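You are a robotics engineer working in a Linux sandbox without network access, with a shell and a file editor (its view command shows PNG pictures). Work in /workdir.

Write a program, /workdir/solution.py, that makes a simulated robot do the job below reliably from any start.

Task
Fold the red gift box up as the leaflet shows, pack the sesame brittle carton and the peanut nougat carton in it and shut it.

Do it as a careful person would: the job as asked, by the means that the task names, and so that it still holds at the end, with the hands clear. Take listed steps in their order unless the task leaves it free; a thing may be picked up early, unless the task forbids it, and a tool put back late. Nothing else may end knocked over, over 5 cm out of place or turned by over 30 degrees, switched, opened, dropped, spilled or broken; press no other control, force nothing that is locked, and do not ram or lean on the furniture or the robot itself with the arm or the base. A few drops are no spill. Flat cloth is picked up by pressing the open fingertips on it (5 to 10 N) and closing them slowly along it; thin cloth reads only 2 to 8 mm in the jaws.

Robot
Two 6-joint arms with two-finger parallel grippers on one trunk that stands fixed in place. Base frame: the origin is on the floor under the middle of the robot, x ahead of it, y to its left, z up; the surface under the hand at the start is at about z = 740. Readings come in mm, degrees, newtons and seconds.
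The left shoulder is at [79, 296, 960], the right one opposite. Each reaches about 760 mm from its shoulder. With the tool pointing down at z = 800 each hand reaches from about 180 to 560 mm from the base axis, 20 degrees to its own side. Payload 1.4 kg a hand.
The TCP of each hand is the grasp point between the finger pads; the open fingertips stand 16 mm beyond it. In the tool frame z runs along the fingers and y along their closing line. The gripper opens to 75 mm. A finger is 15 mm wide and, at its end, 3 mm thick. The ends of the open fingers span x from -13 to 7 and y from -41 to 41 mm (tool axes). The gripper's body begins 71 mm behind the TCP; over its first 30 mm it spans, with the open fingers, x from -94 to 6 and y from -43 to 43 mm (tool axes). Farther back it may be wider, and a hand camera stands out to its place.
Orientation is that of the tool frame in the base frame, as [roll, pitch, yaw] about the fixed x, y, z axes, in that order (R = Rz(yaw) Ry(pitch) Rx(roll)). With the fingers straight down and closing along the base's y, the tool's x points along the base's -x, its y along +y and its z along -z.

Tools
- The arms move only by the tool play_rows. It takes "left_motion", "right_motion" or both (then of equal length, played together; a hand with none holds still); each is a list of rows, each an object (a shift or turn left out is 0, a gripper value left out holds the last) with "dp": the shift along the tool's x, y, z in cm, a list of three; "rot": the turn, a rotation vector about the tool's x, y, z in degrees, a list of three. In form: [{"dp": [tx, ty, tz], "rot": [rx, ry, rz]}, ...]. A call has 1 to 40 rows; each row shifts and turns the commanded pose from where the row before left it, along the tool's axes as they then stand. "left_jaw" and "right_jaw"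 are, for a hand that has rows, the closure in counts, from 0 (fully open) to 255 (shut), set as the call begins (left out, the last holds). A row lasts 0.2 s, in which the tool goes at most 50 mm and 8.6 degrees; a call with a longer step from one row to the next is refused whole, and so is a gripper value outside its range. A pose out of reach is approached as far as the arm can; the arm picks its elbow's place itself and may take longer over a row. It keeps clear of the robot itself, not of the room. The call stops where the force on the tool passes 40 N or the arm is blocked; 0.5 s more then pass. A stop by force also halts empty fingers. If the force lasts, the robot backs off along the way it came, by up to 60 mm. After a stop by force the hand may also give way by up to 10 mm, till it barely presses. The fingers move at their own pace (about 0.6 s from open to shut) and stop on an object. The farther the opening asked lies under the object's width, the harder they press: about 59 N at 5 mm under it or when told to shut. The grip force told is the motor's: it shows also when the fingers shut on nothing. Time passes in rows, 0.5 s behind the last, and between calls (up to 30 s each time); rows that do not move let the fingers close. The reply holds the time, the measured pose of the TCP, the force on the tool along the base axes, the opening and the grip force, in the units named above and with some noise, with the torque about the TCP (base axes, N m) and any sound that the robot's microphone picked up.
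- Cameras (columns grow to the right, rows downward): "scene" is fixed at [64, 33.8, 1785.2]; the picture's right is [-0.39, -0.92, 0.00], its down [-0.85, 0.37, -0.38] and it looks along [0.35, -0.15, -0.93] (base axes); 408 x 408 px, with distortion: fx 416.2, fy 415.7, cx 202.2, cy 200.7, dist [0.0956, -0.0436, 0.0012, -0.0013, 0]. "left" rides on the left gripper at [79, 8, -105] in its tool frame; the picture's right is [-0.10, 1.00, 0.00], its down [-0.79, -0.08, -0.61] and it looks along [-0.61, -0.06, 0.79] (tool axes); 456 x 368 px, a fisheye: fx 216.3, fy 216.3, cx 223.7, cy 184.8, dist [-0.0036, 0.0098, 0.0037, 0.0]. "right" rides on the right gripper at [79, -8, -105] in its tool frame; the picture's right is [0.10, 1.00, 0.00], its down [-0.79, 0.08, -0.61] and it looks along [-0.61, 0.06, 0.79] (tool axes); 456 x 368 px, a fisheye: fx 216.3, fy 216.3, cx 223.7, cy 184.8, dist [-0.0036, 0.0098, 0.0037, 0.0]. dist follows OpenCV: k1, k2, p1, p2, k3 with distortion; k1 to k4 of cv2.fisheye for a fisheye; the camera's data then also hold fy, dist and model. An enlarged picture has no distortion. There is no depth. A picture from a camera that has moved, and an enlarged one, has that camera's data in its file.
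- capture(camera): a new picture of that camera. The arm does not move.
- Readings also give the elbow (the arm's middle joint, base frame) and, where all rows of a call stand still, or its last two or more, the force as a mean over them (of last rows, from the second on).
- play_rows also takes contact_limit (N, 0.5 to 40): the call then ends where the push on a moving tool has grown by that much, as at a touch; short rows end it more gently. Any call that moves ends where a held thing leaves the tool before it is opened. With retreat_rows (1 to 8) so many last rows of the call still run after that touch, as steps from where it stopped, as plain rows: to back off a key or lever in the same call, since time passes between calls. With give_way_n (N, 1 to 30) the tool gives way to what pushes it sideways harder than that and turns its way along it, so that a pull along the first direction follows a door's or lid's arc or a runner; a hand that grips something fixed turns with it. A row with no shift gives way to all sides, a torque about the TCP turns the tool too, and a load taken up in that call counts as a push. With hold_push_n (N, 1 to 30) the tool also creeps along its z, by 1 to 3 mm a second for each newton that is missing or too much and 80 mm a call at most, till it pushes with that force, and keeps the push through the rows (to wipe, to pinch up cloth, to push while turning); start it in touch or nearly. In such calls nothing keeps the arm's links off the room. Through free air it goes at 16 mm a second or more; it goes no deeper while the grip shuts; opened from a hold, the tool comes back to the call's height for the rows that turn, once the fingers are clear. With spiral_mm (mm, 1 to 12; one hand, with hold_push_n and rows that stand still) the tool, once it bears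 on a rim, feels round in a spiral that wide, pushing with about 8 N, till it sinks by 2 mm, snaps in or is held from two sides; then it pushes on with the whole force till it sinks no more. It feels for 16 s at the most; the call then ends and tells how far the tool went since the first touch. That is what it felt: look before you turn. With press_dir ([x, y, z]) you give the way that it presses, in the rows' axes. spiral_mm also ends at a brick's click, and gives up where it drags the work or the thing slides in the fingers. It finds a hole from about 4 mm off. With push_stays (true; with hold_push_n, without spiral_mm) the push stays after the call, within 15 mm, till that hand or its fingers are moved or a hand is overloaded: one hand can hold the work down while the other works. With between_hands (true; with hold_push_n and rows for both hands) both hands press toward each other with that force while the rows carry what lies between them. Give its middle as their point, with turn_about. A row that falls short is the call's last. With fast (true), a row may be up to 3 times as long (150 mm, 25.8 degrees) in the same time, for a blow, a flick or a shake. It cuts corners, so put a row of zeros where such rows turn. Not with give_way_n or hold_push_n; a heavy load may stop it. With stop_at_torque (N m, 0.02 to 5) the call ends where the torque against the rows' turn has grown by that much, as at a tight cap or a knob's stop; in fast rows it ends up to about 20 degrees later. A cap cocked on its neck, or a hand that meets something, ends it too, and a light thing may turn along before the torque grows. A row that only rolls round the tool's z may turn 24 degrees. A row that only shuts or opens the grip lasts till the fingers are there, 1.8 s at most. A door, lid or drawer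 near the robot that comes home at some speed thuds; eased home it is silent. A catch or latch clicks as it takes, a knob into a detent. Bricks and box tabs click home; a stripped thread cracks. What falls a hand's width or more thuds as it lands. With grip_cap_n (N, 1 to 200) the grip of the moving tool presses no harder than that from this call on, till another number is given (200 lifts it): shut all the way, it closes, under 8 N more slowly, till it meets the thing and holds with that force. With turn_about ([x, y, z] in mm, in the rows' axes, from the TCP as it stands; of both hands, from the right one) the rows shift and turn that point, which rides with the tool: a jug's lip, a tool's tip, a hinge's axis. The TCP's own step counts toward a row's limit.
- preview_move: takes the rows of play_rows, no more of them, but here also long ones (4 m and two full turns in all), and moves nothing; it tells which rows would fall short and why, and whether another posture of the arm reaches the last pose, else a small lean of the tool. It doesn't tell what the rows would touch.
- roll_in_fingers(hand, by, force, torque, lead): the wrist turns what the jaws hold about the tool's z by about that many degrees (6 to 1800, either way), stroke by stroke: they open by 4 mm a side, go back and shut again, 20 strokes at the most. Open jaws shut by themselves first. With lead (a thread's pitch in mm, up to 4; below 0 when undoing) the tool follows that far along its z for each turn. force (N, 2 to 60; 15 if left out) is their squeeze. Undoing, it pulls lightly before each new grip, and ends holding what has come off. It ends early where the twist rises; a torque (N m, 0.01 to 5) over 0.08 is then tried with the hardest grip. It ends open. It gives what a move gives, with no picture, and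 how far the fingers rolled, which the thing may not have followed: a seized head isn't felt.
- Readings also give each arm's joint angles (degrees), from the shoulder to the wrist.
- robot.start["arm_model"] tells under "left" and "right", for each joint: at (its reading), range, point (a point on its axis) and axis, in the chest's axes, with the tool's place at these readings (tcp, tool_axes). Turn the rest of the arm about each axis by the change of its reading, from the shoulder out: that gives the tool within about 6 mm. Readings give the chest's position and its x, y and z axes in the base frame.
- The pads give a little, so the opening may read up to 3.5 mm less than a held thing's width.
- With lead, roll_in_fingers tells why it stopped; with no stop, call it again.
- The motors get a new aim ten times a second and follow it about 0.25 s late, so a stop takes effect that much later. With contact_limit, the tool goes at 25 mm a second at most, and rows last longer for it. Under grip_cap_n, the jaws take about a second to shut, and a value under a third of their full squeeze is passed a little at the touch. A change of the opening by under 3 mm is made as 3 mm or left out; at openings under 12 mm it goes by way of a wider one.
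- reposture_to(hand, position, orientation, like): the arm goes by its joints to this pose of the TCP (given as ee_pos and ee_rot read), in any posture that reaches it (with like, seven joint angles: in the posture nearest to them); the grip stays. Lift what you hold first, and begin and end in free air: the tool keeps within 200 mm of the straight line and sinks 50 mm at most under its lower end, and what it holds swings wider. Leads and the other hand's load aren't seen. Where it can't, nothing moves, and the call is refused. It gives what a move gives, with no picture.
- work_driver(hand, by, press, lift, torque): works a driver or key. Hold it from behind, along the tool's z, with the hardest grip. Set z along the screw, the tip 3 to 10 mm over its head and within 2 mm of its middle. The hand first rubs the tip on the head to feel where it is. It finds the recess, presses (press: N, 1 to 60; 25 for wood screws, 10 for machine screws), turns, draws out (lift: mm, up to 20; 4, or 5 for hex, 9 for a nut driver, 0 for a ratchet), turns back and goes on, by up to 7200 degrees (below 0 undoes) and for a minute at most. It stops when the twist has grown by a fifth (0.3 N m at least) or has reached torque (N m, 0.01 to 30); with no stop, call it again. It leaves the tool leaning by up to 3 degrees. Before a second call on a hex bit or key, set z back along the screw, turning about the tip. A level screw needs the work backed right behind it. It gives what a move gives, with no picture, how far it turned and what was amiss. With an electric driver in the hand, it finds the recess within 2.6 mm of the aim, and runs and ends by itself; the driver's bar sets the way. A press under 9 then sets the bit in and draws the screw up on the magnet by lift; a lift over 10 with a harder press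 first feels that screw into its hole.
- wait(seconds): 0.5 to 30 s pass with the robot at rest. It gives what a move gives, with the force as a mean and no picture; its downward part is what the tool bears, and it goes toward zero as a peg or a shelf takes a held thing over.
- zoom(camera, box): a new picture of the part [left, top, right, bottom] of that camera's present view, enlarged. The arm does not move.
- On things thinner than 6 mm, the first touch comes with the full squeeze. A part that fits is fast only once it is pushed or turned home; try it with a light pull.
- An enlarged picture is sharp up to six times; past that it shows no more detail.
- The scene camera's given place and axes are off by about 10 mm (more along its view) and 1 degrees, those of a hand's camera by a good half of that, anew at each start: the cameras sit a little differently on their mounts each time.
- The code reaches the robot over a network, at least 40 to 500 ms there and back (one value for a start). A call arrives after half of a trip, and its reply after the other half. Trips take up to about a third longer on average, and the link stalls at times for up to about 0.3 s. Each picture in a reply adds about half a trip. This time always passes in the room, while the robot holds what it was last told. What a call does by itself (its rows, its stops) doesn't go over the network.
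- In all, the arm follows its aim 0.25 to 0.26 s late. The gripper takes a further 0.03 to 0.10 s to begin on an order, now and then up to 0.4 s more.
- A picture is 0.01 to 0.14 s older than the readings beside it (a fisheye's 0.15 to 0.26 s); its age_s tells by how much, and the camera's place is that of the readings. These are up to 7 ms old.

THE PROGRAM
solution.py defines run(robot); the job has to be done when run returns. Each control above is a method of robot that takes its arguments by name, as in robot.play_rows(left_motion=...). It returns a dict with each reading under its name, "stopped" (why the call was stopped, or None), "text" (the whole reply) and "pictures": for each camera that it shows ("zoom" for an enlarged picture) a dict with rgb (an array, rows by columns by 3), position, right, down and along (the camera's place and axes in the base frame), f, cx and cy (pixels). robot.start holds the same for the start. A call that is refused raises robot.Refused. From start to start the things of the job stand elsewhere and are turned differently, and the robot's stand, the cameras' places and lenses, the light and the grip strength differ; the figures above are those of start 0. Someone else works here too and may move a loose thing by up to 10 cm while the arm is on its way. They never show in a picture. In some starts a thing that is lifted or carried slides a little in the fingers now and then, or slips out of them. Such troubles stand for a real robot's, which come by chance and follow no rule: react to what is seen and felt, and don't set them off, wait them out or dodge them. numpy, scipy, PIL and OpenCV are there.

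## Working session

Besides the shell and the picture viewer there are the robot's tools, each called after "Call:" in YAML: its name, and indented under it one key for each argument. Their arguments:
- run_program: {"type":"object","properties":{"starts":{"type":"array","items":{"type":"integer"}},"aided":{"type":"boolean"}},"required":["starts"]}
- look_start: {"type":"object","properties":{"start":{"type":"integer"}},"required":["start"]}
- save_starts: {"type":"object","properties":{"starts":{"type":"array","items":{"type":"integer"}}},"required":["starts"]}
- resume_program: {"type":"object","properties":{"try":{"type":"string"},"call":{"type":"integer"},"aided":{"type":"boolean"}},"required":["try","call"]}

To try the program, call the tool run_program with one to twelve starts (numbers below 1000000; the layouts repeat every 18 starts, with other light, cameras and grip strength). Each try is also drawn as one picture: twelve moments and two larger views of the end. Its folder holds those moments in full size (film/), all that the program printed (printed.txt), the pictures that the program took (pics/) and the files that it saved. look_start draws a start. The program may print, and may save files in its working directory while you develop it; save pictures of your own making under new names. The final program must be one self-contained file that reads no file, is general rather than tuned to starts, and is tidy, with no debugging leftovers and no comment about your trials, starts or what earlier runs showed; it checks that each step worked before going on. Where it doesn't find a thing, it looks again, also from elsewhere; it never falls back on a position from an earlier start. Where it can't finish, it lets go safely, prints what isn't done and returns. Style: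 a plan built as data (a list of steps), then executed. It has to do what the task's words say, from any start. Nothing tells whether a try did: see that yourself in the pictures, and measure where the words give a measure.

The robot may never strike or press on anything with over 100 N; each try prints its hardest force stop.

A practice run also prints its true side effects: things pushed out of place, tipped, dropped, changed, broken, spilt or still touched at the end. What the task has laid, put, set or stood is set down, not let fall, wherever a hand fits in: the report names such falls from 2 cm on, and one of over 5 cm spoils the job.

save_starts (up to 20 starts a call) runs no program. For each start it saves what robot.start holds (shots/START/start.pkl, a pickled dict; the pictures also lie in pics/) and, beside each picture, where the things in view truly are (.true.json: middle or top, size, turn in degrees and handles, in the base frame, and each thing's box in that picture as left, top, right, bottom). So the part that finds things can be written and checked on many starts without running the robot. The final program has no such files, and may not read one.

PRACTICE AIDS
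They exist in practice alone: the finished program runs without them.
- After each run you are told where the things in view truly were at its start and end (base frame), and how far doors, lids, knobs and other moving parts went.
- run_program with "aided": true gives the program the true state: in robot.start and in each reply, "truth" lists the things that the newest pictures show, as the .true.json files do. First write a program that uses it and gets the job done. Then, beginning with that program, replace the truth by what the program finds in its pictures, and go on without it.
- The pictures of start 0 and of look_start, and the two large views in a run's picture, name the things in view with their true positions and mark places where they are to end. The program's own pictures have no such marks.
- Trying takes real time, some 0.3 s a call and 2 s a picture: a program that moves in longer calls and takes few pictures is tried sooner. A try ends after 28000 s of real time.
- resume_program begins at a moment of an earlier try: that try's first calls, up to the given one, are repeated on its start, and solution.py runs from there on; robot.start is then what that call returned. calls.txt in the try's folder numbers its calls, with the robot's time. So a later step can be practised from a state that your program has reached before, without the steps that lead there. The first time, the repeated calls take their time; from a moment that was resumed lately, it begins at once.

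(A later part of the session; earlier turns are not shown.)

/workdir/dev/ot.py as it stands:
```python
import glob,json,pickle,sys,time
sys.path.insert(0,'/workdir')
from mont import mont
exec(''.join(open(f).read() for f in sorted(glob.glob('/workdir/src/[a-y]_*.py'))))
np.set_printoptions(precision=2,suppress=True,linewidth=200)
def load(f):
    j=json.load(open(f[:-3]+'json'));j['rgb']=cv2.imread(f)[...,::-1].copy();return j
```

```bash
cd /workdir; cat dev/dev.py
```

```text
import pickle,base64,zlib,time
np.set_printoptions(precision=1,suppress=True,linewidth=200)
TRUTH={};FRESH=[];CALLS=[0];SHOTS=[]
def tname(n):
    n=n.replace('red gift box ','').replace(' wall top',' top').replace(' wall','').replace('lid wing','wing').replace(' flap','');return n
def note(r):
    if 'truth' in r:
        FRESH[:]=[tname(t['name']) for t in r['truth']]
        for t in r['truth']: TRUTH[tname(t['name'])]=t
_call=Rig.call
def call(self,control,**kw):
    r=_call(self,control,**kw);note(r);CALLS[0]+=1
    if control=='play_rows':
        extra=[l for l in r['text'].split('\n') if l and not l.startswith(('left_','right_','clock','chest','left joints','right joints','stops so far'))]
        if extra or r['stopped']: print('   >>',CALLS[0],r['stopped'],[e[:200] for e in extra])
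    return r
Rig.call=call
def short(n): return ''.join(w[0] for w in n.split()) if ' ' in n else n
def tangles(): return ' '.join(short(n)+'=%.1f'%TRUTH[n]['now'] for n in FOLDS if n in FRESH and abs(TRUTH[n]['now'])>0.7)
def bangles(b): return ' '.join(short(n)+'=%.1f(%.1f)'%(b.angle(n),b.doubt(n)) for n in FOLDS if abs(b.angle(n))>1.5)
def tbox():
    t=TRUTH.get('red gift box');return t and (t['centre'],t['yaw'],t['tilt'])
def now(n): return TRUTH[n]['now'] if n in FRESH else np.nan
_fit=Belief.fit
def fit(self,shot):
    m,c=self.mean.copy(),self.cov.copy()
    s=_fit(self,shot)
    SHOTS.append(dict(call=CALLS[0],camera=shot.camera,mount=shot.mount,play=shot.play,q=getattr(shot,'q',None),lead=getattr(shot,'lead',None),m0=m,c0=c,m1=self.mean.copy(),share=s,place=shot.place,rot=shot.rot,truth={n:TRUTH[n].get('now') for n in FRESH}))
    return s
Belief.fit=fit
def checkpoint(obj,name):
    rig=getattr(obj,'rig',obj);robot,reading=rig.robot,rig.reading;rig.robot=None;rig.reading={k:v for k,v in reading.items() if k!='pictures'}
    flat=lambda o:{k:v for k,v in o.__dict__.items() if k not in('rig','belief','arms')}
    pickle.dump(dict(calls=CALLS[0],rig=flat(rig),belief=flat(rig.belief),arms={h:flat(a) for h,a in rig.arms.items()},job=flat(obj) if obj is not rig else {},truth=TRUTH),open('ck_%s.pkl'%name,'wb'))
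    rig.robot,rig.reading=robot,reading
    print('CHECKPOINT',name,'call',CALLS[0],'t=%.0f'%reading['clock'])
def restore(robot):
    d=pickle.loads(zlib.decompress(base64.b64decode(STATE)))
    rig=Rig.__new__(Rig);rig.__dict__.update(d['rig']);rig.robot=robot;rig.arms={}
    for h in HANDS: a=rig.arms[h]=Arm.__new__(Arm);a.__dict__.update(d['arms'][h])
    b=rig.belief=Belief.__new__(Belief);b.__dict__.update(d['belief']);b.arms=rig.arms
    for h in HANDS: rig.arms[h].error=b.mean[b.ARM[h]]
    CALLS[0]=d['calls'];TRUTH.update(d['truth']);note(robot.start)
    return rig,d['job']
def dump(rig): pickle.dump((SHOTS,{h:a.__dict__ for h,a in rig.arms.items()}),open('shots.pkl','wb'))
PARK={'left':aim([300,280,930],180),'right':aim([300,-280,930],180)}
def quick_cal(robot):
    note(robot.start);g=Rig(robot);b=g.belief
    t=TRUTH['red gift box'];b.mean[b.BOX]=[*t['centre'][:2],t['yaw']];b.cov[b.BOX,b.BOX]=np.diag([1,1,.5])
    c=b.origin
    g.move({h:[PARK[h]] for h in HANDS},jaws={h:75 for h in HANDS})
    for h,s in(('left',1),('right',-1)):
        for k,(d,hd,ln) in enumerate([((-40,40,150),-20,(0,0)),((-60,60,110),-80,(0,20)),((-50,0,110),30,(-20,0)),((0,30,100),-40,(-20,25))]):
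            g.move({h:[aim(c+vec(d)*[1,s,1],180+s*hd,vec(ln)*[1,s])]},rest=1)
            shot=g.shot(h)
            if k==0: g.learn_fingers(h,shot)
            b.fit(shot)
        g.learn_fingers(h,shot)
        g.move({h:[PARK[h]]})
    return g
def cam_tool(g,shot):
    e=g.arms[shot.camera].error
    given=shot.rot@matrix(e[15:18]).T;R=given@shot.mount[1].T
    return shot.place-given@e[12:15]-R@shot.mount[0],R
def low(at,heading,lean=(0,0),force=(0,0,0),opening=0): return aim(at,heading,lean,force,lowest(heading,lean,opening))
def look(g,h,mm=1,deg=.5,cr=.3,tag=''):
    b=g.belief;b.loosen(mm,deg,cr);s=g.shot(h);sh=b.fit(s);print(' look',tag,h,'%.2f/%d'%(sh,s.sought.sum()),b.mean[b.BOX],tbox(),'|',bangles(b),'|',tangles());return s
def drag2(g,goal,yaw,f=3.5):
    b=g.belief;c=b.origin;d=wrap(yaw-b.yaw);n=max(2,int(abs(d)/8)+1)
    P={}
    for h,s in(('left',1),('right',-1)):
        r=turn(UP,-d/2)@vec(0,s*100,0);P[h]=[c+(vec(goal,TABLE)-c)*t+turn(UP,d*t)@r+[0,0,CARD] for t in np.linspace(0,1,n+1)]
    W=lambda h,p,z=0,F=(0,0,0):low(p+[0,0,z],180,(-5,20 if h=='left' else -20),F)
    g.move({h:[W(h,P[h][0],60),W(h,P[h][0],8)] for h in HANDS},jaws={h:0 for h in HANDS})
    g.move({h:[W(h,P[h][0],-1),W(h,P[h][0],-1,(0,0,-f))] for h in HANDS},speed=20)
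    F=lambda h,i:0.55*(f+1)*unit(P[h][i]-P[h][i-1])+[0,0,-f]
    g.move({h:[W(h,P[h][i],-1,F(h,i)) for i in range(1,n+1)]+[W(h,P[h][-1],-1,(0,0,-f))] for h in HANDS},speed=50)
    g.move({h:[W(h,P[h][-1],10),W(h,P[h][-1],90)] for h in HANDS},rest=1)
    b.mean[b.BOX]=[*goal,b.yaw+d];look(g,'left',8,3);look(g,'right',0,0)
def prise(g,h,edge,out,heading,radius,top,N,holder,holdat,holdhead,holdlean,side=(0,0),back=(4,20),speed=25,HF=30):
    b=g.belief;out=vec(out,0);edge=vec(edge,0);side=vec(side)
    tipy=37.5*np.sign(tool(heading)[:,1]@out)
    pt=lowest(heading,side+back[0]*out[:2]);pt[1]=tipy
    W=lambda r,z,f=0,up=0,bk=back[0]:aim(edge+out*r+[0,0,z],heading,side+bk*out[:2],-f*out+[0,0,up],pt)
    Hd=lambda z,f=0,dn=0:low(vec(holdat,z),holdhead,holdlean,f*out+[0,0,-dn])
    g.go(**{h:[W(3,60),W(3,9)],holder:[Hd(60),Hd(9)]},jaws={h:75,holder:75},rest=1);look(g,h)
    g.go(**{h:[W(3,0),W(3,-.5,0,-3)],holder:[Hd(1),Hd(1,0,HF)]},speed=20)
    g.go(**{h:[W(-1,-.5,N+2,-3),W(-1,-.5,N,-1.5)],holder:[Hd(1,N*.6,HF)]},speed=25);p0=b.to_box(g.tip(h,pt))
    path=[]
    for th in np.arange(6,top+1,6):
        n=N*np.interp(th,[0,24,top],[1,1,.5])
        path.append(W(radius*(cos(th)-1),radius*sin(th),n*cos(th),1.5-n*sin(th),np.interp(th,[6,36],back)))
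    g.go(**{h:path},speed=speed);print(h,edge,p0,'->',b.to_box(g.tip(h,pt)),tangles(),tbox())
    last=path[-1].copy();last[6:9]=0;away=last.copy();away[:3]+=out*radius*.7+[0,0,5];up=away.copy();up[2]=90
    g.go(**{h:[last,away,up],holder:[Hd(1,0,10),Hd(1,0,10),Hd(80)]},speed=70,rest=1)
    g.shot(h);g.shot('scene');print('   rest',tangles(),tbox())

def shape_with(b,**ang):
    a=b.mean[b.ANGLES].copy()
    for k,v in ang.items():
        for i,n in enumerate(FOLDS):
            if k==short(n): a[i]=v
    return Shape(a)
def tip(g,h,p=TIP): return g.belief.to_box(g.tip(h,p))
def rep(g,tag,h=None,p=TIP):
    print(tag,'t=%.0f'%g.reading['clock'],'' if h is None else '%s F%s'%(tip(g,h,p),vec(g.reading[h+'_force'])@turn(UP,g.belief.yaw)),tangles(),tbox())
def holder(at,heading,lean,opening=75):
    if np.isscalar(lean): lean=lean*vec(cos(heading),sin(heading))
    pt=lowest(heading,lean)
    back=-tool(heading,*lean)[:,2]
    return lambda z,F=(0,0,0):aim(vec(at,1)+back*(z-1)/back[2],heading,lean,F,pt)
def prise2(g,h,edge,out,heading,radius,top,other,Hd,N=9,D=4,side=(0,0),op=30,HF=20):
    b=g.belief;out=vec(out,0);edge=vec(edge,0);side=vec(side)
    pt=lowest(heading,side+7*out[:2]);pt[1]=op/2*np.sign(tool(heading)[:,1]@out)
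    W=lambda r,z,f=0,up=0,bk=7:aim(edge+out*r+[0,0,z],heading,side+bk*out[:2],-f*out+[0,0,up],pt)
    g.go(**{h:[W(3,70),W(3,9)],other:[Hd(70),Hd(9)]},jaws={h:op,other:75},rest=1);look(g,h)
    g.go(**{h:[W(3,0),W(3,-.5,0,-D)],other:[Hd(1),Hd(1,(0,0,-HF))]},speed=20)
    g.go(**{h:[W(-1,-.5,N+2,-D),W(-1,-.5,N,-D/2)],other:[Hd(1,N*.5*out+[0,0,-HF])]},speed=25);rep(g,'engaged',h,pt)
    def arc(th):
        n=np.interp(th,[0,24,54],[N,N,0]);be=np.interp(th,[6,36],[7,20]);s=np.interp(th,[24,70],[0,12]);ft=np.interp(th,[24,54],[0,2])
        r,z=(radius*cos(th)-s*sin(be),radius*sin(th)-s*cos(be)) if th<=70 else ((radius-12)*cos(th)+.8*sin(th),(radius-12)*sin(th))
        return W(r-radius,z,n*cos(th)+ft*sin(th),np.interp(th,[0,24,54],[1.5,1.5,0])-n*sin(th)+ft*cos(th),be)
    return arc,pt

def prise3(g,h,edge,out,heading,radius,top,other,Hd,N=8,D=4,side=(0,0),op=30,HF=20,first=20):
    b=g.belief;out=vec(out,0);edge=vec(edge,0);side=vec(side)
    pt=lowest(heading,side+7*out[:2]);pt[1]=op/2*np.sign(tool(heading)[:,1]@out)
    W=lambda r,z,f=0,up=0,bk=7:aim(edge+out*r+[0,0,z],heading,side+bk*out[:2],-f*out+[0,0,up],pt)
    g.go(**{h:[W(3,50),W(3,9)],other:[Hd(60),Hd(9)]},jaws={h:op,other:75},rest=1);look(g,h)
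    g.go(**{h:[W(3,0),W(3,-.5,0,-D)],other:[Hd(1),Hd(1,(0,0,-HF))]},speed=20)
    g.go(**{h:[W(-1,-.5,N+2,-D),W(-1,-.5,N,-D/2)],other:[Hd(1,N*.5*out+[0,0,-HF])]},speed=25);rep(g,'engaged',h,pt)
    A=lambda th,n,s,be:W(radius*(cos(th)-1)-s*sin(be),radius*sin(th)-s*cos(be),n*cos(th),1.5-n*sin(th),be)
    g.go(**{h:[A(th,N,0,np.interp(th,[6,36],[7,20])) for th in np.linspace(0,first,4)[1:]]},speed=40);rep(g,'first',h,pt)
    g.go(**{h:[W(8,radius*sin(first),bk=12),W(8,8,bk=15)]},speed=60);rep(g,' rest',h,pt)
    g.go(**{h:[W(6,0,bk=15),W(4,-.5,0,-2,15),W(-1,-.5,5,-2,15)]},speed=25);rep(g,'engaged',h,pt)
    def arc(th):
        n=np.interp(th,[0,24,54],[5,5,0]);be=np.interp(th,[6,36],[15,20]);s=np.interp(th,[5,24,70],[4,5,12]);ft=np.interp(th,[24,54],[0,2])
        r,z=(radius*cos(th)-s*sin(be),radius*sin(th)-s*cos(be)) if th<=70 else ((radius-12)*cos(th)+.8*sin(th),(radius-12)*sin(th))
        return W(r-radius,z,n*cos(th)+ft*sin(th),np.interp(th,[0,24,54],[1.5,1.5,0])-n*sin(th)+ft*cos(th),be)
    g.go(**{h:[arc(t) for t in np.arange(12,top+1,6)]},speed=40);rep(g,'top',h,pt)
    w=arc(top);w[6:9]=0;v=w.copy();v[:3]=edge+out*8+[0,0,w[2]];u=v.copy();u[2]=70
    g.go(**{h:[w,v,u],other:[Hd(1,(0,0,-HF)),Hd(1),Hd(80)]},speed=70,rest=1);rep(g,' rest')

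def prise4(g,h,edge,out,heading,radius,top,other,Hd,N=10,D=4,side=(0,0),op=30,HF=20,be=7,steps=1):
    b=g.belief;out=vec(out,0);edge=vec(edge,0);side=vec(side)
    pt=lowest(heading,side+be*out[:2]);pt[1]=op/2*np.sign(tool(heading)[:,1]@out)
    W=lambda r,z,f=0,up=0:aim(edge+out*r+[0,0,z],heading,side+be*out[:2],-f*out+[0,0,up],pt)
    g.go(**{h:[W(3,50),W(3,9)],other:[Hd(60),Hd(9)]},jaws={h:op,other:75},rest=1);b.loosen(1,.5);b.fit(g.shot(h))
    g.go(**{h:[W(3,0),W(3,-.5,0,-D)],other:[Hd(1),Hd(1,(0,0,-HF))]},speed=20)
    g.go(**{h:[W(-1,-.5,N,-D),W(-1,-.5,N,-D/2)],other:[Hd(1,N*.5*out+[0,0,-HF])]},speed=25);rep(g,'engaged',h,pt)
    A=lambda th,n:W(radius*(cos(th)-1),radius*sin(th),n*cos(th),2-n*sin(th))
    for part in np.array_split(np.linspace(0,top,9)[1:],steps):
        g.go(**{h:[A(th,N) for th in part]},speed=40);rep(g,' at %.0f'%part[-1],h,pt)
    g.go(**{h:[A(top,0),W(8,radius*sin(top)),W(8,60)],other:[Hd(1,(0,0,-HF)),Hd(1),Hd(80)]},speed=70,rest=1);g.shot(h);rep(g,' rest')

def prise5(g,h,fold,edge,out,heading,radius,side,start=0,N=10,D=4,top=54):
    b=g.belief;out=vec(out,0);edge=vec(edge,0);side=vec(side)
    pt=lowest(heading,side+7*out[:2]);pt[1]=15*np.sign(tool(heading)[:,1]@out)
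    W=lambda r,z,f=0,up=0:aim(edge+out*r+[0,0,z],heading,side+7*out[:2],-f*out+[0,0,up],pt)
    s=radius*sin(start);r0=radius*(cos(start)-1)-s*sin(7)
    g.go(**{h:[W(r0+3,9),W(r0+3,0),W(r0+3,-.5,0,-D),W(r0-1,-.5,N,-D),W(r0-1,-.5,N,-D/2)]},speed=22);rep(g,'engaged',h,pt)
    A=lambda th,n,a:W(radius*(cos(th)-1)-s*sin(7),radius*sin(th)-s,n*cos(a),2-n*sin(a))
    th=start
    for k in range(5):
        to=min(top+4,th+20)
        g.go(**{h:[A(t,N,max(th,t-8)) for t in np.linspace(th,to,4)[1:]]},speed=40)
        p=tip(g,h,pt);th=np.degrees(np.arcsin(np.clip((p[2]+s)/radius,0,1)));rep(g,' to %.0f est %.0f'%(to,th),h,pt)
        if th>top-8: break
    g.go(**{h:[A(th,0,0),W(8,radius*sin(th)),W(8,40)]},speed=70,rest=1);g.shot(h);rep(g,' rest')
    return W
def truthset(g):
    g.shot('scene');b=g.belief
    for n in FOLDS:
        if n in FRESH: b.assume(n,TRUTH[n]['now'],1.5)
def bend(g,h,pose,angles,f,tag='',top=9,extra=lambda:None):
    for a in angles:
        w=pose(a);t=unit(pose(a+1)[:3]-pose(a-1)[:3])
        for k in range(3):
            w[6:9]=f*t;g.go(**{h:[w]},speed=50)
            d=w[:3]-tip(g,h,w[9:]);lag=d@t
            print('  ',tag,a,'f=%.1f lag=%.1f'%(f,lag),d,vec(g.reading[h+'_force'])@turn(UP,g.belief.yaw))
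            f=np.clip(f+np.clip(.12*lag,-1,1.2),0,top)
            if lag<5: break
        extra()
    return f
def G(b,th,la,w,ga,p=(98,166,.8),f=0,pt=(0,0,8),wt=None):
    iw=NAMES.index('right wing')
    S=shape_with(b,rw=w,back=th,lid=la);St=shape_with(b,rw=wt or w,back=th,lid=la)
    R=St.rot[iw]@turn(UP,ga)@np.array([[0,0,-1],[-1,0,0],[0,1,0.]])
    return aim_axes(S.place('right wing',p),R,S.rot[2][:,2]*f,vec(pt))
def mir(w,s):
    if s>0: return w
    w=w.copy();w[[0,4,6,10]]*=-1;w[3]=180-w[3];return w
HN={1:'right',-1:'left'}
def sgo(g,s,main=None,other=None,jaw=None,ojaw=None,**k):
    P={HN[s]:main and [mir(w,s) for w in main],HN[-s]:other and [mir(w,s) for w in other]}
    J={h:v for h,v in((HN[s],jaw),(HN[-s],ojaw)) if v is not None}
    return g.go(**P,jaws=J,**k)
def stip(g,s,p=TIP): return tip(g,HN[s],p*[1,s,1])*[s,1,1]
def sbend(g,s,pose,angles,f,**k): return bend(g,HN[s],lambda a:mir(pose(a),s),angles,f,**k)
HOME=aim([190,-50,130],-30,(15,-10))
def see(g,s,tag=''):
    g.shot(HN[s]);A=list(FRESH);g.shot('scene');FRESH.extend(A);b=g.belief
    for n in FOLDS:
        if n in FRESH: b.assume(n,TRUTH[n]['now'],1.5)
    rep(g,tag)
def ears(g,s,deep=165,op=12):
    b=g.belief;side=HN[s];keys=[-15,55,95,125,165]
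    def B(phi,f=0,r=36):
        o=[np.interp(phi,keys,v) for v in([-108,-106,-88,-88,-88],[50,48,34,10,-2],[-24,-27,-37,-42,-42])]
        return aim(shape_with(b,back=88,rbe=phi).place('right back ear',(76+r,53.5+20,-4)),o[0],o[1:],[-f*sin(phi),-f*cos(phi),0])
    w=B(-15);w[1]+=24;u=w.copy();u[:3]+=[50,-5,45]
    sgo(g,s,[u,w],jaw=0)
    sgo(g,s,[B(p,np.interp(p,[0,90],[.3,1.2])) for p in(-15,10,35,60,85,110)],speed=50);see(g,s,'ear 110 %s'%stip(g,s))
    sbend(g,s,B,(130,150,deep),1.4,top=3,extra=lambda:see(g,s))
    w=B(70);u=w.copy();u[:3]+=[50,-25,50]
    sgo(g,s,[B(140),B(110),B(90),w,u,HOME],speed=70,rest=1);see(g,s,'rest')
    pt=vec(1,-22,16)
    F=lambda phi,f=0:aim(vec(76+36*cos(phi),-53.5+36*sin(phi),33),0,(15,-8),[-f*sin(phi),f*cos(phi),0],pt)
    w=F(-35);u=w.copy();u[2]=85
    sgo(g,s,[u,w],jaw=44)
    sgo(g,s,[F(p,np.interp(p,[0,90],[.3,1.2])) for p in(-15,10,35,60,85,110,128)]+[aim([50,-53.5,33],0,(15,-4),(-.7,0,0))],speed=50);see(g,s,'front ear %s'%stip(g,s))
    w=aim([50,-53.5,33],0,(15,-4))
    sgo(g,s,[w],jaw=op,rest=5,grip_cap_n=10);see(g,s,'squeezed %s'%g.reading[side+'_opening'])
    sgo(g,s,[w],jaw=44,rest=3);w=F(80);u=w.copy();u[2]=85
    sgo(g,s,[F(110),w,u,HOME],speed=70,rest=1);see(g,s,'rest')

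_PROF=[(6.5,-62),(6.5,16),(-4,16),(-14,2),(-30,-18),(-48,-34),(-65,-43),(-90,-50)]
_FP2=np.vstack([np.linspace(a,c,int(np.hypot(*np.subtract(a,c))/2)+2) for a,c in zip(_PROF[:-1],_PROF[1:])]);_FT2=np.interp(-_FP2[:,1],[-16,0,15,35,55,70],[3,5.5,8,15,23,24])
def fingers(op,sides=(-1,1)): return np.vstack([np.c_[_FP2[:,0],s*(op/2+t),_FP2[:,1]] for s in sides for t in(0*_FT2,_FT2)])
def touching(S,w,name,op=0,sides=(-1,1),face=1):
    i=NAMES.index(name);R=tool(*w[3:6]);X=((fingers(op,sides)-w[9:])@R.T+w[:3]-S.shift[i])@S.rot[i]
    O=OUTLINES[i];E=np.roll(O,-1,0)-O;N=unit(np.c_[E[:,1],-E[:,0]]);ins=(X[:,:2]@N.T-(O*N).sum(1)).max(1)<=0
    if not ins.any(): return w
    k=np.argmax(np.where(ins,face*X[:,2],-99));w=w.copy();w[:3]-=S.rot[i][:,2]*(X[k,2]-(0 if face>0 else 1.6));return w
def keyed(keys,a):
    keys=np.array(keys,float);return np.array([np.interp(a,keys[:,0],c) for c in keys.T[1:]])
FE=[(-10,-120,30,0,88),(45,-105,33,-8,90),(90,-55,33,-16,87),(125,-28,20,-8,82),(160,-20,5,-2,78)]
def front_ear(g,s,deep=162):
    b=g.belief
    def F(phi,f=0):
        o=keyed(FE,phi);S=shape_with(b,front=o[3],rfe=phi)
        return touching(S,aim(S.place('right front ear',(76+39,-53.5-20,-4)),o[0],o[1:3],[-f*sin(phi),f*cos(phi),0]),'right front ear')
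    w=F(-5);w[1]-=18;u=w.copy();u[:3]+=[30,0,55]
    sgo(g,s,[u,w],jaw=0)
    sgo(g,s,[F(p,np.interp(p,[0,90],[.3,1.2])) for p in(-5,15,35,55,75,95,115)],speed=50);see(g,s,'ear 115 %s'%stip(g,s))
    sbend(g,s,F,(132,148,deep),1.2,top=3,extra=lambda:see(g,s))
    w=F(75);u=w.copy();u[:3]+=[35,0,55]
    sgo(g,s,[F(140),F(115),F(95),w,u,HOME],speed=70,rest=1);see(g,s,'rest')
BE=[(-15,-108,50,-24,88),(55,-106,48,-27,88),(95,-88,34,-37,86),(125,-88,10,-42,80),(165,-88,-2,-42,77)]
def back_ear(g,s,deep=165):
    b=g.belief
    def B(phi,f=0):
        o=keyed(BE,phi);S=shape_with(b,back=o[3],rbe=phi)
        return touching(S,aim(S.place('right back ear',(76+38,53.5+20,-4)),o[0],o[1:3],[-f*sin(phi),-f*cos(phi),0]),'right back ear')
    w=B(-15);w[1]+=22;u=w.copy();u[:3]+=[50,-5,45]
    sgo(g,s,[u,w],jaw=0)
    sgo(g,s,[B(p,np.interp(p,[0,90],[.3,1.2])) for p in(-15,10,35,60,85,110)],speed=50);see(g,s,'ear 110 %s'%stip(g,s))
    sbend(g,s,B,(130,150,deep),1.2,top=3,extra=lambda:see(g,s))
    w=B(70);u=w.copy();u[:3]+=[50,-25,50]
    sgo(g,s,[B(140),B(110),B(90),w,u,HOME],speed=70,rest=1);see(g,s,'rest')
PANEL=holder((-178,-5),180,32)
def swap(g,s):
    """hand -s lets go of its panel; hand s presses its own"""
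    sgo(g,s,None,[PANEL(1),PANEL(70),mir(HOME,-1)],speed=100,rest=1)
    sgo(g,-s,None,[PANEL(70),PANEL(9)],ojaw=75);sgo(g,-s,None,[PANEL(1),PANEL(1,(0,0,-15))],speed=20)
#POSES
def P_ear(b,back,ear,F=(0,0,0)):
    S=shape_with(b,back=back,rbe=ear);R=S.rot[NAMES.index('right back ear')]@turn(UP,-35)@np.array([[1,0,0],[0,0,-1],[0,1,0.]])
    return aim_axes(S.place('right back ear',(76+30,53.5+33,.8)),R,F)
def P_wall(y=-53.8,z=37,tilt=0):
    w=aim([-46,y,z],180,(-29,0));R=turn((0,1,0),-tilt);c=vec(-78,0,0)
    return aim_axes(c+R@(w[:3]-c)+[0,0,tilt/4],R@tool(*w[3:6]))
RA=[(8,47,-18),(45,40,-18),(90,20,-20)]
def P_raise(b,al,be=0,f=0):
    o=keyed(RA,al);S=shape_with(b,ro=al,rt=be/2,ri=be/2)
    return touching(S,aim(S.place('right inner',(178,-18,-4)),-90,o,f*S.rot[NAMES.index('right inner')][:,2]),'right inner')
RB=[(45,30,-20),(90,25,-20),(150,20,-20),(180,15,-20),(220,11,-20),(270,0,-20)]
def P_roll(b,t,al=None,f=0,op=50):
    al=min(t,90) if al is None else al;be=t-al
    o=keyed(RB,t);S=shape_with(b,ro=al,rt=be/2,ri=be/2);pt=vec(1,op/2+1.5,16)
    return touching(S,aim(S.place('right inner',(181,-20,-3)),-90,o,f*S.rot[NAMES.index('right inner')][:,2],pt),'right inner',op,(1,))
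#ENDPOSES

def upright_back(g,s):
    b=g.belief;side=HN[s];ear=b.angle(side+' back ear');w=P_ear(b,b.angle('back'),ear);u=w.copy();u[:3]+=[0,-25,50]
    sgo(g,s,[u,w],jaw=26);sgo(g,s,[w],jaw=0,grip_cap_n=20,rest=5);print('ear pinch',g.reading[side+'_opening'])
    e=P_ear(b,92,ear,(0,-.3,-1.5))
    sgo(g,s,[P_ear(b,80,ear),e],speed=30,rest=1);see(g,s,'pushed %s'%stip(g,s))
    u=e.copy();u[:3]+=[0,-25,50];u[6:9]=0
    sgo(g,s,[e],jaw=26,rest=2);sgo(g,s,[u,HOME],rest=1);see(g,s,'rest')
def pinch_wall(g,s):
    """the hand that is not s pinches the front wall"""
    b=g.belief;y=-53.5-40*cos(b.angle('front'))
    sgo(g,s,None,[P_wall(y,100),P_wall(y)],ojaw=40,speed=100)
    sgo(g,s,None,[P_wall()],ojaw=0,speed=25,rest=4,grip_cap_n=200);print('wall pinch',g.reading[HN[-s]+'_opening'])
def free_wall(g,s):
    sgo(g,s,None,[P_wall()],ojaw=40,rest=2);sgo(g,s,None,[P_wall(z=100),mir(HOME,-1)],rest=1)
def raise_side(g,s):
    b=g.belief
    A=lambda x,z:aim([x,-18,z],-90,(47,-18))
    sgo(g,s,[A(225,70),A(212,14)],[P_wall(tilt=7)],jaw=0,rest=1);see(g,s,'tilted')
    sgo(g,s,[A(182,14)],speed=60)
    sgo(g,s,[P_raise(b,25,3,.3)],[P_wall()],speed=40);see(g,s,'25')
    sgo(g,s,[P_raise(b,a,a/9,.6) for a in(40,55,70,80,92)],speed=60,rest=1);see(g,s,'92 %s'%stip(g,s))
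    sgo(g,s,[P_raise(b,90,35,1)],speed=60,rest=10);see(g,s,'92+35 %s'%stip(g,s))
    w=P_raise(b,40,10);u=w.copy();u[:3]+=[35,0,25]
    sgo(g,s,[P_raise(b,80,10),P_raise(b,60,10),w,u,aim([200,-50,170],-30,(15,-10))],speed=80,rest=1);see(g,s,'rest')
def roll_side(g,s):
    b=g.belief;side=HN[s];al=b.angle(side+' outer');b.assume(side+' top',4,3);b.assume(side+' inner',4,3)
    w=P_roll(b,al+4,al-4);w[0]+=14;u=w.copy();u[:3]+=[15,0,60]
    sgo(g,s,[u,w],jaw=50)
    sgo(g,s,[P_roll(b,t,min(90,t-10),.8) for t in(al+10,80,100,120)],speed=60,rest=1);see(g,s,'120')
    sbend(g,s,lambda t:P_roll(b,t),(140,160,180,200,218),1.2,top=5,extra=lambda:see(g,s))
    free_wall(g,s);see(g,s,'free')
def geo(g,*names):
    t=TRUTH['red gift box'];R=turn(UP,t['yaw']);c=vec(t['centre'])*[1,1,0]+[0,0,740]
    print('     ',' '.join('%s%s'%(short(n),(vec(TRUTH[n]['centre'])-c)@R) for n in names if n in FRESH),'op',g.reading['left_opening'],g.reading['left_grip_force'],g.reading['right_opening'],g.reading['right_grip_force'])
def lock(g,s):
    side=HN[s];N=[side+n for n in(' outer',' top',' inner')]
    W=lambda x=75.6,z=16,f=0:aim([x,-20,z],-90,(0,-20),(0,0,-f))
    sgo(g,s,[W(68,26),W(68)],jaw=26,speed=40)
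    for k in range(3):
        sgo(g,s,[W()],jaw=k,grip_cap_n=200,speed=30,rest=4);print('squeeze',g.reading[side+'_opening'],g.reading[side+'_grip_force'])
        if g.reading[side+'_opening']<6.7 and g.reading[side+'_grip_force']>30: break
    for f in(4,13,16,19,22):
        sgo(g,s,[W(f=f)],jaw=0,grip_cap_n=7,speed=30,rest=3);print('press',f,stip(g,s),g.reading[side+'_opening'],g.reading[side+'_grip_force'])
        if 'click' in g.reading['text']: break
    z=stip(g,s)[2]
    sgo(g,s,[W(z=z)]);sgo(g,s,[W(z=z)],jaw=24,rest=4);see(g,s,'open')
    sgo(g,s,[aim([75.6,-45,95],-90,(0,-20)),HOME],rest=1);see(g,s,'rest')
def pack(g,name,y,lean):
    t=TRUTH[name];c=vec(t['centre']);hd=t['yaw'];n=g.natural('left',c)-10;hd=n+wrap(hd-n,180)
    pt=TIP-[0,0,2];A=lambda z:aim([c[0],c[1],740+z],hd,14*vec(cos(hd),sin(hd)),point=pt)
    g.go(left=[aim([-240,-30,130],180)],speed=150);g.move({'left':[A(130),A(40)]},jaws={'left':66},speed=150);g.move({'left':[A(9)]},speed=50,rest=1)
    g.jaws(20,left=0);print('grip',g.reading['left_opening'],g.reading['left_grip_force'])
    g.move({'left':[A(110)]})
    B=lambda z,y=y,l=lean:aim_axes([0,y,z],turn((1,0,0),-l)@tool(180,-14,0),point=pt)
    z0=1.6+9*cos(lean)+20*abs(sin(lean))+1
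    g.go(left=[B(120,-30,0)+vec(-240,np.zeros(11)),B(95,0,0)],rest=1,speed=150);look(g,'left',2,1);g.go(left=[B(72,y*.8),B(45),B(z0+8)],speed=60);g.go(left=[B(z0)],speed=20,rest=1);print(tip(g,'left',pt),z0)
    g.go(left=[B(z0)],jaws={'left':47},rest=3);g.go(left=[B(45,y*.8),B(70,y*.4,lean/2),B(110,0,0)],speed=80,rest=1);see(g,-1,'packed')
    tb=TRUTH['red gift box'];t=TRUTH[name];print(name,(vec(t['centre'])-tb['centre'])@turn(UP,tb['yaw']),t['yaw']-tb['yaw'],t.get('tilt'))
#POSES
def P_lid(b,la,ga=50,x=-50,s=90,tk=0,back=89,out=0,name='lid'):
    S=shape_with(b,back=back,lid=la,tuck=tk);R=S.rot[NAMES.index(name)]@turn(UP,ga)@np.array([[-1,0,0],[0,0,-1],[0,-1,0.]])
    return aim_axes(S.place(name,(x,111.6+s,.8))-out*R[:,2],R)
#ENDPOSES
```

```bash
cd /workdir; for f in h1 h2 h3 h4 i1 i3 i6; do echo "--- $f"; cat dev/$f.py; done; echo; echo ---- plan; cat dev/plan.py
```

```text
--- h1
def run(robot):
    g,_=restore(robot);b=g.belief
    Hd=holder((5,60),0,28)
    g.go(left=[aim([-30,-100,50],180,(-18,-7))],right=[Hd(60),Hd(9)],jaws={'left':30,'right':75},rest=1);look(g,'left')
    g.go(right=[Hd(1),Hd(1,(0,0,-20)),Hd(1,(0,-3,-20))],speed=20)
    prise5(g,'left','front',(-30,-111.8),(0,-1),180,58.3,(-18,0))
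    g.go(right=[Hd(1),Hd(80)]);truthset(g);look(g,'left')
    g.go(right=[aim([180,120,80],-90,(10,-15))])
    Hd=holder((-45,165),-145,25)
    g.go(right=[aim([108,166,40],-90,(7,-15))],left=[Hd(60),Hd(9)],jaws={'left':75,'right':30},rest=1);look(g,'right')
    g.go(left=[Hd(1),Hd(1,(0,0,-20)),Hd(1,(3,0,-20))],speed=20)
    prise5(g,'right','right wing',(119.7,166),(1,0),-90,49.7,(0,-15),top=22)
    g.go(left=[Hd(1),Hd(80)]);truthset(g);look(g,'right');checkpoint(g,'wing')
    Hd=holder((-25,-8),180,25,60);w0=b.angle('right wing')
    C=vec(6,5.3,2)
    def E(th,lid,rw,ln,f=.8,off=0,C=C):
        S=shape_with(b,rw=rw,back=th,lid=lid);return aim(S.place('right wing',(119.7,170,-off)),-90,ln,S.rot[3][:,2]*f,C)
    L=(45,-15);C0=vec(6,3.5,11)
    g.go(left=[Hd(80),Hd(9)],right=[aim([140,172,40],-90,L),aim([135,175,6],-90,L)],jaws={'right':0,'left':60})
    g.go(left=[Hd(1),Hd(1,(0,0,-15))],right=[aim([128,175,3],-90,L,(0,0,-1)),aim([113,175,3],-90,L,(-2,0,-1))],speed=20);rep(g,'under','right',C0)
    g.go(right=[E(0,0,w,L,0,0,C0) for w in(20,32,44,52)],speed=40);g.shot('scene');rep(g,'pump','right',C0)
    g.go(right=[E(0,0,35,L,0,0,C0),aim([128,175,12],-90,L),aim([125,175,5],-90,L),E(0,0,22,L,0)],speed=40,rest=1);g.shot('scene');rep(g,'under','right',C)
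    for a in((6,2,28,(45,-15)),(20,7,30,(46,-12)),(35,10,32,(48,-8)),(50,12,33,(48,-4)),(64,14,33,(48,0)),(76,17,33,(48,0))):
        g.go(right=[E(*a)],speed=50);g.shot('scene');rep(g,'back %d %s'%(a[0],E(*a)[:3]),'right',C)
    g.call('wait',seconds=20)
    g.go(right=[E(60,10,28,(48,0),0),E(40,6,22,(48,-4),0,6)],speed=60,rest=1);truthset(g);rep(g,'rest')
    H2=holder((-172,-5),180,30)
    g.go(left=[Hd(1),Hd(90),H2(90),H2(9)],jaws={'left':75});g.go(left=[H2(1),H2(1,(0,0,-15))],speed=20);look(g,'right');checkpoint(g,'back1')
--- h2
def run(robot):
    g,_=restore(robot);b=g.belief
    Hd=holder((-45,165),-145,25);w0=b.angle('right wing');iw=NAMES.index('right wing')
    def G(th,la,w,ga,p=(98,166,.8),f=0,pt=(0,0,8),wt=None):
        S=shape_with(b,rw=w,back=th,lid=la);St=shape_with(b,rw=wt or w,back=th,lid=la)
        R=St.rot[iw]@turn(UP,ga)@np.array([[0,0,-1],[-1,0,0],[0,1,0.]])
        return aim_axes(S.place('right wing',p),R,S.rot[2][:,2]*f,vec(pt))
    op=24;lo=vec(1,-op/2,15.5);L=(43,-16)
    A=lambda x,z,F=(0,0,0):aim([x,166,z],-96,L,F,lo)
    g.go(left=[Hd(60),Hd(9)],right=[A(130,40),A(126,9)],jaws={'right':op})
    g.go(left=[Hd(1),Hd(1,(0,0,-12))],right=[A(125,2.5,(0,0,-1)),A(112,2.5,(-3,0,-1))],speed=20);rep(g,'under','right',lo)
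    E=lambda w,d:G(0,0,w,-15,(119.7,166,0),0,lo-[0,0,d],45)
    g.go(right=[E(w,d) for w,d in((20,7),(30,9),(40,12),(46,16))],speed=40);g.shot('scene');rep(g,'pump','right',lo)
    g.go(right=[G(0,0,46,-15,(98,166,0),0,(0,-op/2,8))],speed=40);g.shot('scene');rep(g,'deep','right',lo)
    g.go(right=[G(0,0,45,-15)],jaws={'right':0},grip_cap_n=5,speed=20,rest=5);g.shot('scene');g.shot('right');rep(g,'shut %s'%g.reading['right_opening'],'right',vec(0,0,8))
    H2=holder((-172,-5),180,30)
    g.go(left=[Hd(1),Hd(70),H2(70),H2(9)]);g.go(left=[H2(1),H2(1,(0,0,-15))],speed=20);checkpoint(g,'pinched')
    for a in((15,5,45,-12),(30,9,45,0),(45,11,45,15),(60,13,45,32),(75,15,42,48)):
        g.go(right=[G(*a,f=1)],speed=40);g.shot('scene');rep(g,'%s %s'%(a,G(*a)[:3]),'right',vec(0,0,8))
    g.go(right=[G(*a,f=1)],jaws={'right':0},grip_cap_n=200,rest=4);g.shot('right');checkpoint(g,'firm')
    for a in((90,0,42,48),(105,-12,42,48),(120,-25,42,48),(135,-37,42,48),(146,-45,42,48)):
        g.go(right=[G(*a,f=3)],speed=40);g.shot('scene');rep(g,'%s %s'%(a,G(*a)[:3]),'right',vec(0,0,8))
    g.call('wait',seconds=25)
    g.go(right=[G(*a) for a in((125,-35,35,48),(105,-26,30,48),(88,-20,25,48))],speed=40);g.shot('scene');rep(g,'back')
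    g.go(right=[G(88,-20,25,48)],jaws={'right':30},rest=3);g.go(right=[G(88,-20,25,48,pt=(0,0,60))],rest=1);truthset(g);rep(g,'rest');look(g,'right');checkpoint(g,'back')
--- h3
def run(robot):
    g,_=restore(robot);b=g.belief
    pose=lambda th:G(b,th,np.interp(th,[70,146],[87,103])-th,42,48)
    def ex(): g.shot('scene');g.shot('right');rep(g,'')
    bend(g,'right',pose,(85,97,109,121,132,143),3.5,extra=ex)
    g.call('wait',seconds=25)
    g.go(right=[G(b,*a) for a in((125,-33,35,48),(105,-24,30,48),(92,-18,25,48))],speed=40);ex()
    g.go(right=[G(b,92,-18,25,48)],jaws={'right':30},rest=3);g.go(right=[G(b,92,-18,25,48,pt=(0,0,60)),aim([170,-20,150],-40,(20,-10))],rest=1);g.shot('right');truthset(g);rep(g,'rest');checkpoint(g,'back')
--- h4
def run(robot):
    g,_=restore(robot);b=g.belief;b.assume('back',88,3);b.assume('lid',-20,3)
    F=lambda th,f=0:aim(shape_with(b,front=th).place('front',(30,-99.5,-2)),0,(10,-25),[0,f*sin(th),f*cos(th)])
    g.go(right=[aim([60,-130,100],0,(10,-25)),aim([30,-125,10],0,(10,-25))],jaws={'right':0})
    g.go(right=[aim([30,-108,12],0,(10,-25))]+[F(t,np.interp(t,[30,100],[1,3])) for t in(35,50,65,80,95,110)],speed=50)
    bend(g,'right',F,(125,138,148),3.2,extra=lambda:see(g,1))
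    g.call('wait',seconds=25)
    g.go(right=[F(t) for t in(120,100,75)]+[aim([40,-80,110],0,(10,-25)),HOME],speed=80,rest=1);see(g,1,'rest');checkpoint(g,'walls')
    ears(g,1);checkpoint(g,'ears1')
--- i1
def run(robot):
    g,_=restore(robot);b=g.belief
    front_ear(g,1);look(g,'right');checkpoint(g,'ears2')
    swap(g,1);look(g,'left');back_ear(g,-1);front_ear(g,-1);look(g,'left');checkpoint(g,'ears4')
--- i3
def run(robot):
    g,_=restore(robot);b=g.belief
    upright_back(g,-1);look(g,'left')
    pinch_wall(g,1);sgo(g,-1,None,[PANEL(1),PANEL(70),mir(HOME,-1)],speed=100,rest=1);look(g,'right',3,1)
    raise_side(g,1);b.assume('right top',2,2);look(g,'right',3,1);free_wall(g,1);look(g,'left');checkpoint(g,'outer1')
    pinch_wall(g,-1);look(g,'left',3,1);raise_side(g,-1);b.assume('left top',2,2);look(g,'left',3,1);checkpoint(g,'outer2')
    roll_side(g,-1);checkpoint(g,'inner1')
--- i6
def run(robot):
    g,_=restore(robot);b=g.belief
    lock(g,1);look(g,'right',4,1);checkpoint(g,'inner2')
    pack(g,'sesame brittle carton',26,-17);pack(g,'peanut nougat carton',-23,8)
    g.go(left=[mir(HOME,-1)],rest=1);look(g,'left',3,1);checkpoint(g,'packed')

---- plan
exec(open('/workdir/dev/ot.py').read());exec(open('/workdir/dev/clear.py').read())
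np.set_printoptions(precision=0,suppress=True,linewidth=200)
class Fake: start=pickle.load(open('/workdir/shots/14/start.pkl','rb'))
g=Rig(Fake);b=g.belief
for h in HANDS: g.arms[h].error[:]=0
def setbox(x=365,y=0,yaw=-90,**ang):
    b.mean[b.BOX]=x,y,yaw;b.mean[b.ANGLES]=0
    for k,v in ang.items():
        for n in FOLDS:
            if k==(''.join(w[0] for w in n.split()) if ' ' in n else n): b.mean[b.ANGLES][FOLDS.index(n)]=v
def chk(tag='',left=None,right=None,lo=0,ro=0,lim=10):
    C={};D={};s=tag
    for h,w,o in(('left',left,lo),('right',right,ro)):
        if w is None: continue
        q=g.posture(h,g.on_box(w))
        if q is None: s+=' | %s UNREACH'%h[0];continue
        C[h]=cloud(g.arms[h],q,o,h)
        W=g.on_box(w);p,rot,P,Z=g.arms[h].chain(q);q2=q+np.cross(Z,p+rot@W[9:]-P)@W[6:9]/STIFFNESS;D[h]=cloud(g.arms[h],q2,o,h)
        if W[6:9].any(): s+=' | cmd room %.0f dev %.0f'%(g.arms[h].room(q2),np.linalg.norm(g.arms[h].chain(q2)[0]-p))
        s+=' | %s room %.0f(J%d) '%(h[0],g.arms[h].room(q),1+np.argmin(np.minimum(q-g.arms[h].limits[:,0],g.arms[h].limits[:,1]-q)))+' '.join('%s/%s=%.0f'%(k[0],k[1].replace(' ','_'),v) for k,v in box_gaps(C[h],b,lim=lim).items())
    if len(C)==2: s+=' | gap %.0f %s-%s'%hand_gap(C['left'],C['right'])
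    if len(C)==2: s+=' cmd %.0f %s-%s'%min(hand_gap(D['left'],D['right']),hand_gap(C['left'],D['right']),hand_gap(D['left'],C['right']))
    print(s)
def gaps(h,w,op=0,ignore=(),other=None):
    q=g.posture(h,g.on_box(w))
    if q is None: return {('unreach',''):-50}
    C=cloud(g.arms[h],q,op,h);G=box_gaps(C,b,lim=40)
    G={k:v for k,v in G.items() if not(k[0]=='tip' and k[1] in ignore) and k not in ignore}
    for k in G:
        if k[0]=='tip': G[k]+=6
        if k[0]=='finger': G[k]+=3
    G['room','']=(g.arms[h].room(q)-8)*1.5
    if other is not None: d=hand_gap(C,other);G['other',d[1]+'-'+d[2]]=d[0]-8
    return G
def best(h,states,op=0,ignore=(),other=None,start=None,n=120,cxs=(290,395),seed=0):
    """states: list of (angles, function(heading,lean)->waypoint)"""
    rng=np.random.default_rng(seed)
    def score(o,stop=-1e9):
        worst=(1e9,)
        for cx in cxs:
            for i,(ang,f) in enumerate(states):
                setbox(cx,**ang);oc=None
                if other: oh='left' if h=='right' else 'right';oc=cloud(g.arms[oh],g.posture(oh,g.on_box(other[0])),other[1],oh)
                G=gaps(h,f(o[0],o[1:]),op,ignore,oc);k=min(G,key=G.get);worst=min(worst,(G[k],i,k,cx))
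                if worst[0]<stop: return worst
        return worst
    out=[]
    for o in start:
        o=vec(o);s=score(o)
        for k in range(n):
            t=np.round(o+rng.normal(size=3)*[20,10,10]*(1-.8*k/n));u=score(t,s[0])
            if u[0]>s[0]: o,s=t,u
        print('  ',h,o,'%.1f'%s[0],s[1:])
def hold(at,heading,lean,F=15):
    lean=lean*vec(cos(heading),sin(heading));return aim(vec(at,1),heading,lean,(0,0,-F),lowest(heading,lean))
_FP2=np.vstack([_seg(a,c,2) for a,c in zip(_PROF[:-1],_PROF[1:])]);_FT2=np.interp(-_FP2[:,1],[-16,0,15,35,55,70],[3,5.5,8,15,23,24])
def fingers(op,sides=(-1,1)): return np.vstack([np.c_[_FP2[:,0],s*(op/2+t),_FP2[:,1]] for s in sides for t in(0*_FT2,_FT2)])
def touch(w,name,op=0,sides=(-1,1),face=1):
    """shift w along the panel's normal so that the finger just touches its outer face; returns w, contact (flat coords)"""
    S=b.shape;i=NAMES.index(name);R=tool(*w[3:6]);X=((fingers(op,sides)-w[9:])@R.T+w[:3]-S.shift[i])@S.rot[i]
    O=OUTLINES[i];E=np.roll(O,-1,0)-O;N=unit(np.c_[E[:,1],-E[:,0]]);ins=(X[:,:2]@N.T-(O*N).sum(1)).max(1)<=0
    if not ins.any(): return w,None
    k=np.argmax(np.where(ins,face*X[:,2],-99));w=w.copy();w[:3]-=S.rot[i][:,2]*(X[k,2]-(0 if face>0 else 1.6));return w,X[k,:2]
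def sweep(h,keys,op=0,ignore=(),other=None,cxs=(290,390),variants=({},),n=4,lim=12):
    """keys: list of (angles, waypoint); prints the least gaps along the way"""
    worst={}
    for cx in cxs:
      for v in variants:
        for j in range(len(keys)-1):
            for t in np.linspace(0,1,n+1):
                (a,w),(c,u)=keys[j],keys[j+1];ang={k:a.get(k,0)*(1-t)+c.get(k,0)*t for k in {**a,**c}};ang.update(v);setbox(cx,**ang);oc=None
                if other: oh='left' if h=='right' else 'right';oc=cloud(g.arms[oh],g.posture(oh,g.on_box(other[0])),other[1],oh)
                for k,d in gaps(h,w*(1-t)+u*t,op,ignore,oc).items():
                    if d<worst.get(k,(lim,))[0]: worst[k]=(d,j+t,cx)
    print('  ',h,' '.join('%s/%s=%.0f@%.1f,%d'%(k[0],k[1].replace(' ','_'),*v) for k,v in sorted(worst.items(),key=lambda x:x[1])) or 'clear')
```

```bash
cd /workdir; ls runs/049*/ runs/049*/pics | head -60; cat mont.py
```

```text
runs/049_start14/:
calls.txt
ck_inner2.pkl
ck_packed.pkl
film
film.png
pics
printed.txt
solution.py

runs/049_start14/pics:
376_scene.json
376_scene.png
384_right.json
384_right.png
385_scene.json
385_scene.png
387_right.json
387_right.png
388_scene.json
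388_scene.png
389_right.json
389_right.png
396_left.json
396_left.png
402_left.json
402_left.png
403_scene.json
403_scene.png
410_left.json
410_left.png
415_left.json
415_left.png
416_scene.json
416_scene.png
418_left.json
418_left.png
import cv2,numpy as np,sys
def mont(fs,out,cols=3,scale=1.0,label=True):
    ims=[cv2.imread(f) if isinstance(f,str) else f for f in fs]
    ims=[cv2.resize(i,None,fx=scale,fy=scale,interpolation=cv2.INTER_AREA if scale<1 else cv2.INTER_CUBIC) for i in ims]
    h=max(i.shape[0] for i in ims);w=max(i.shape[1] for i in ims)
    rows=(len(ims)+cols-1)//cols
    M=np.zeros((rows*h,cols*w,3),'u1')
    for k,i in enumerate(ims):
        i=i.copy()
        if label and isinstance(fs[k],str): cv2.putText(i,fs[k].split('/')[-1][:-4],(3,14),0,0.45,(0,255,255),1)
        M[k//cols*h:k//cols*h+i.shape[0],k%cols*w:k%cols*w+i.shape[1]]=i
    cv2.imwrite(out,M)
if __name__=='__main__':
    mont(sys.argv[3:],'pics/m0.png',int(sys.argv[1]),float(sys.argv[2]))
```

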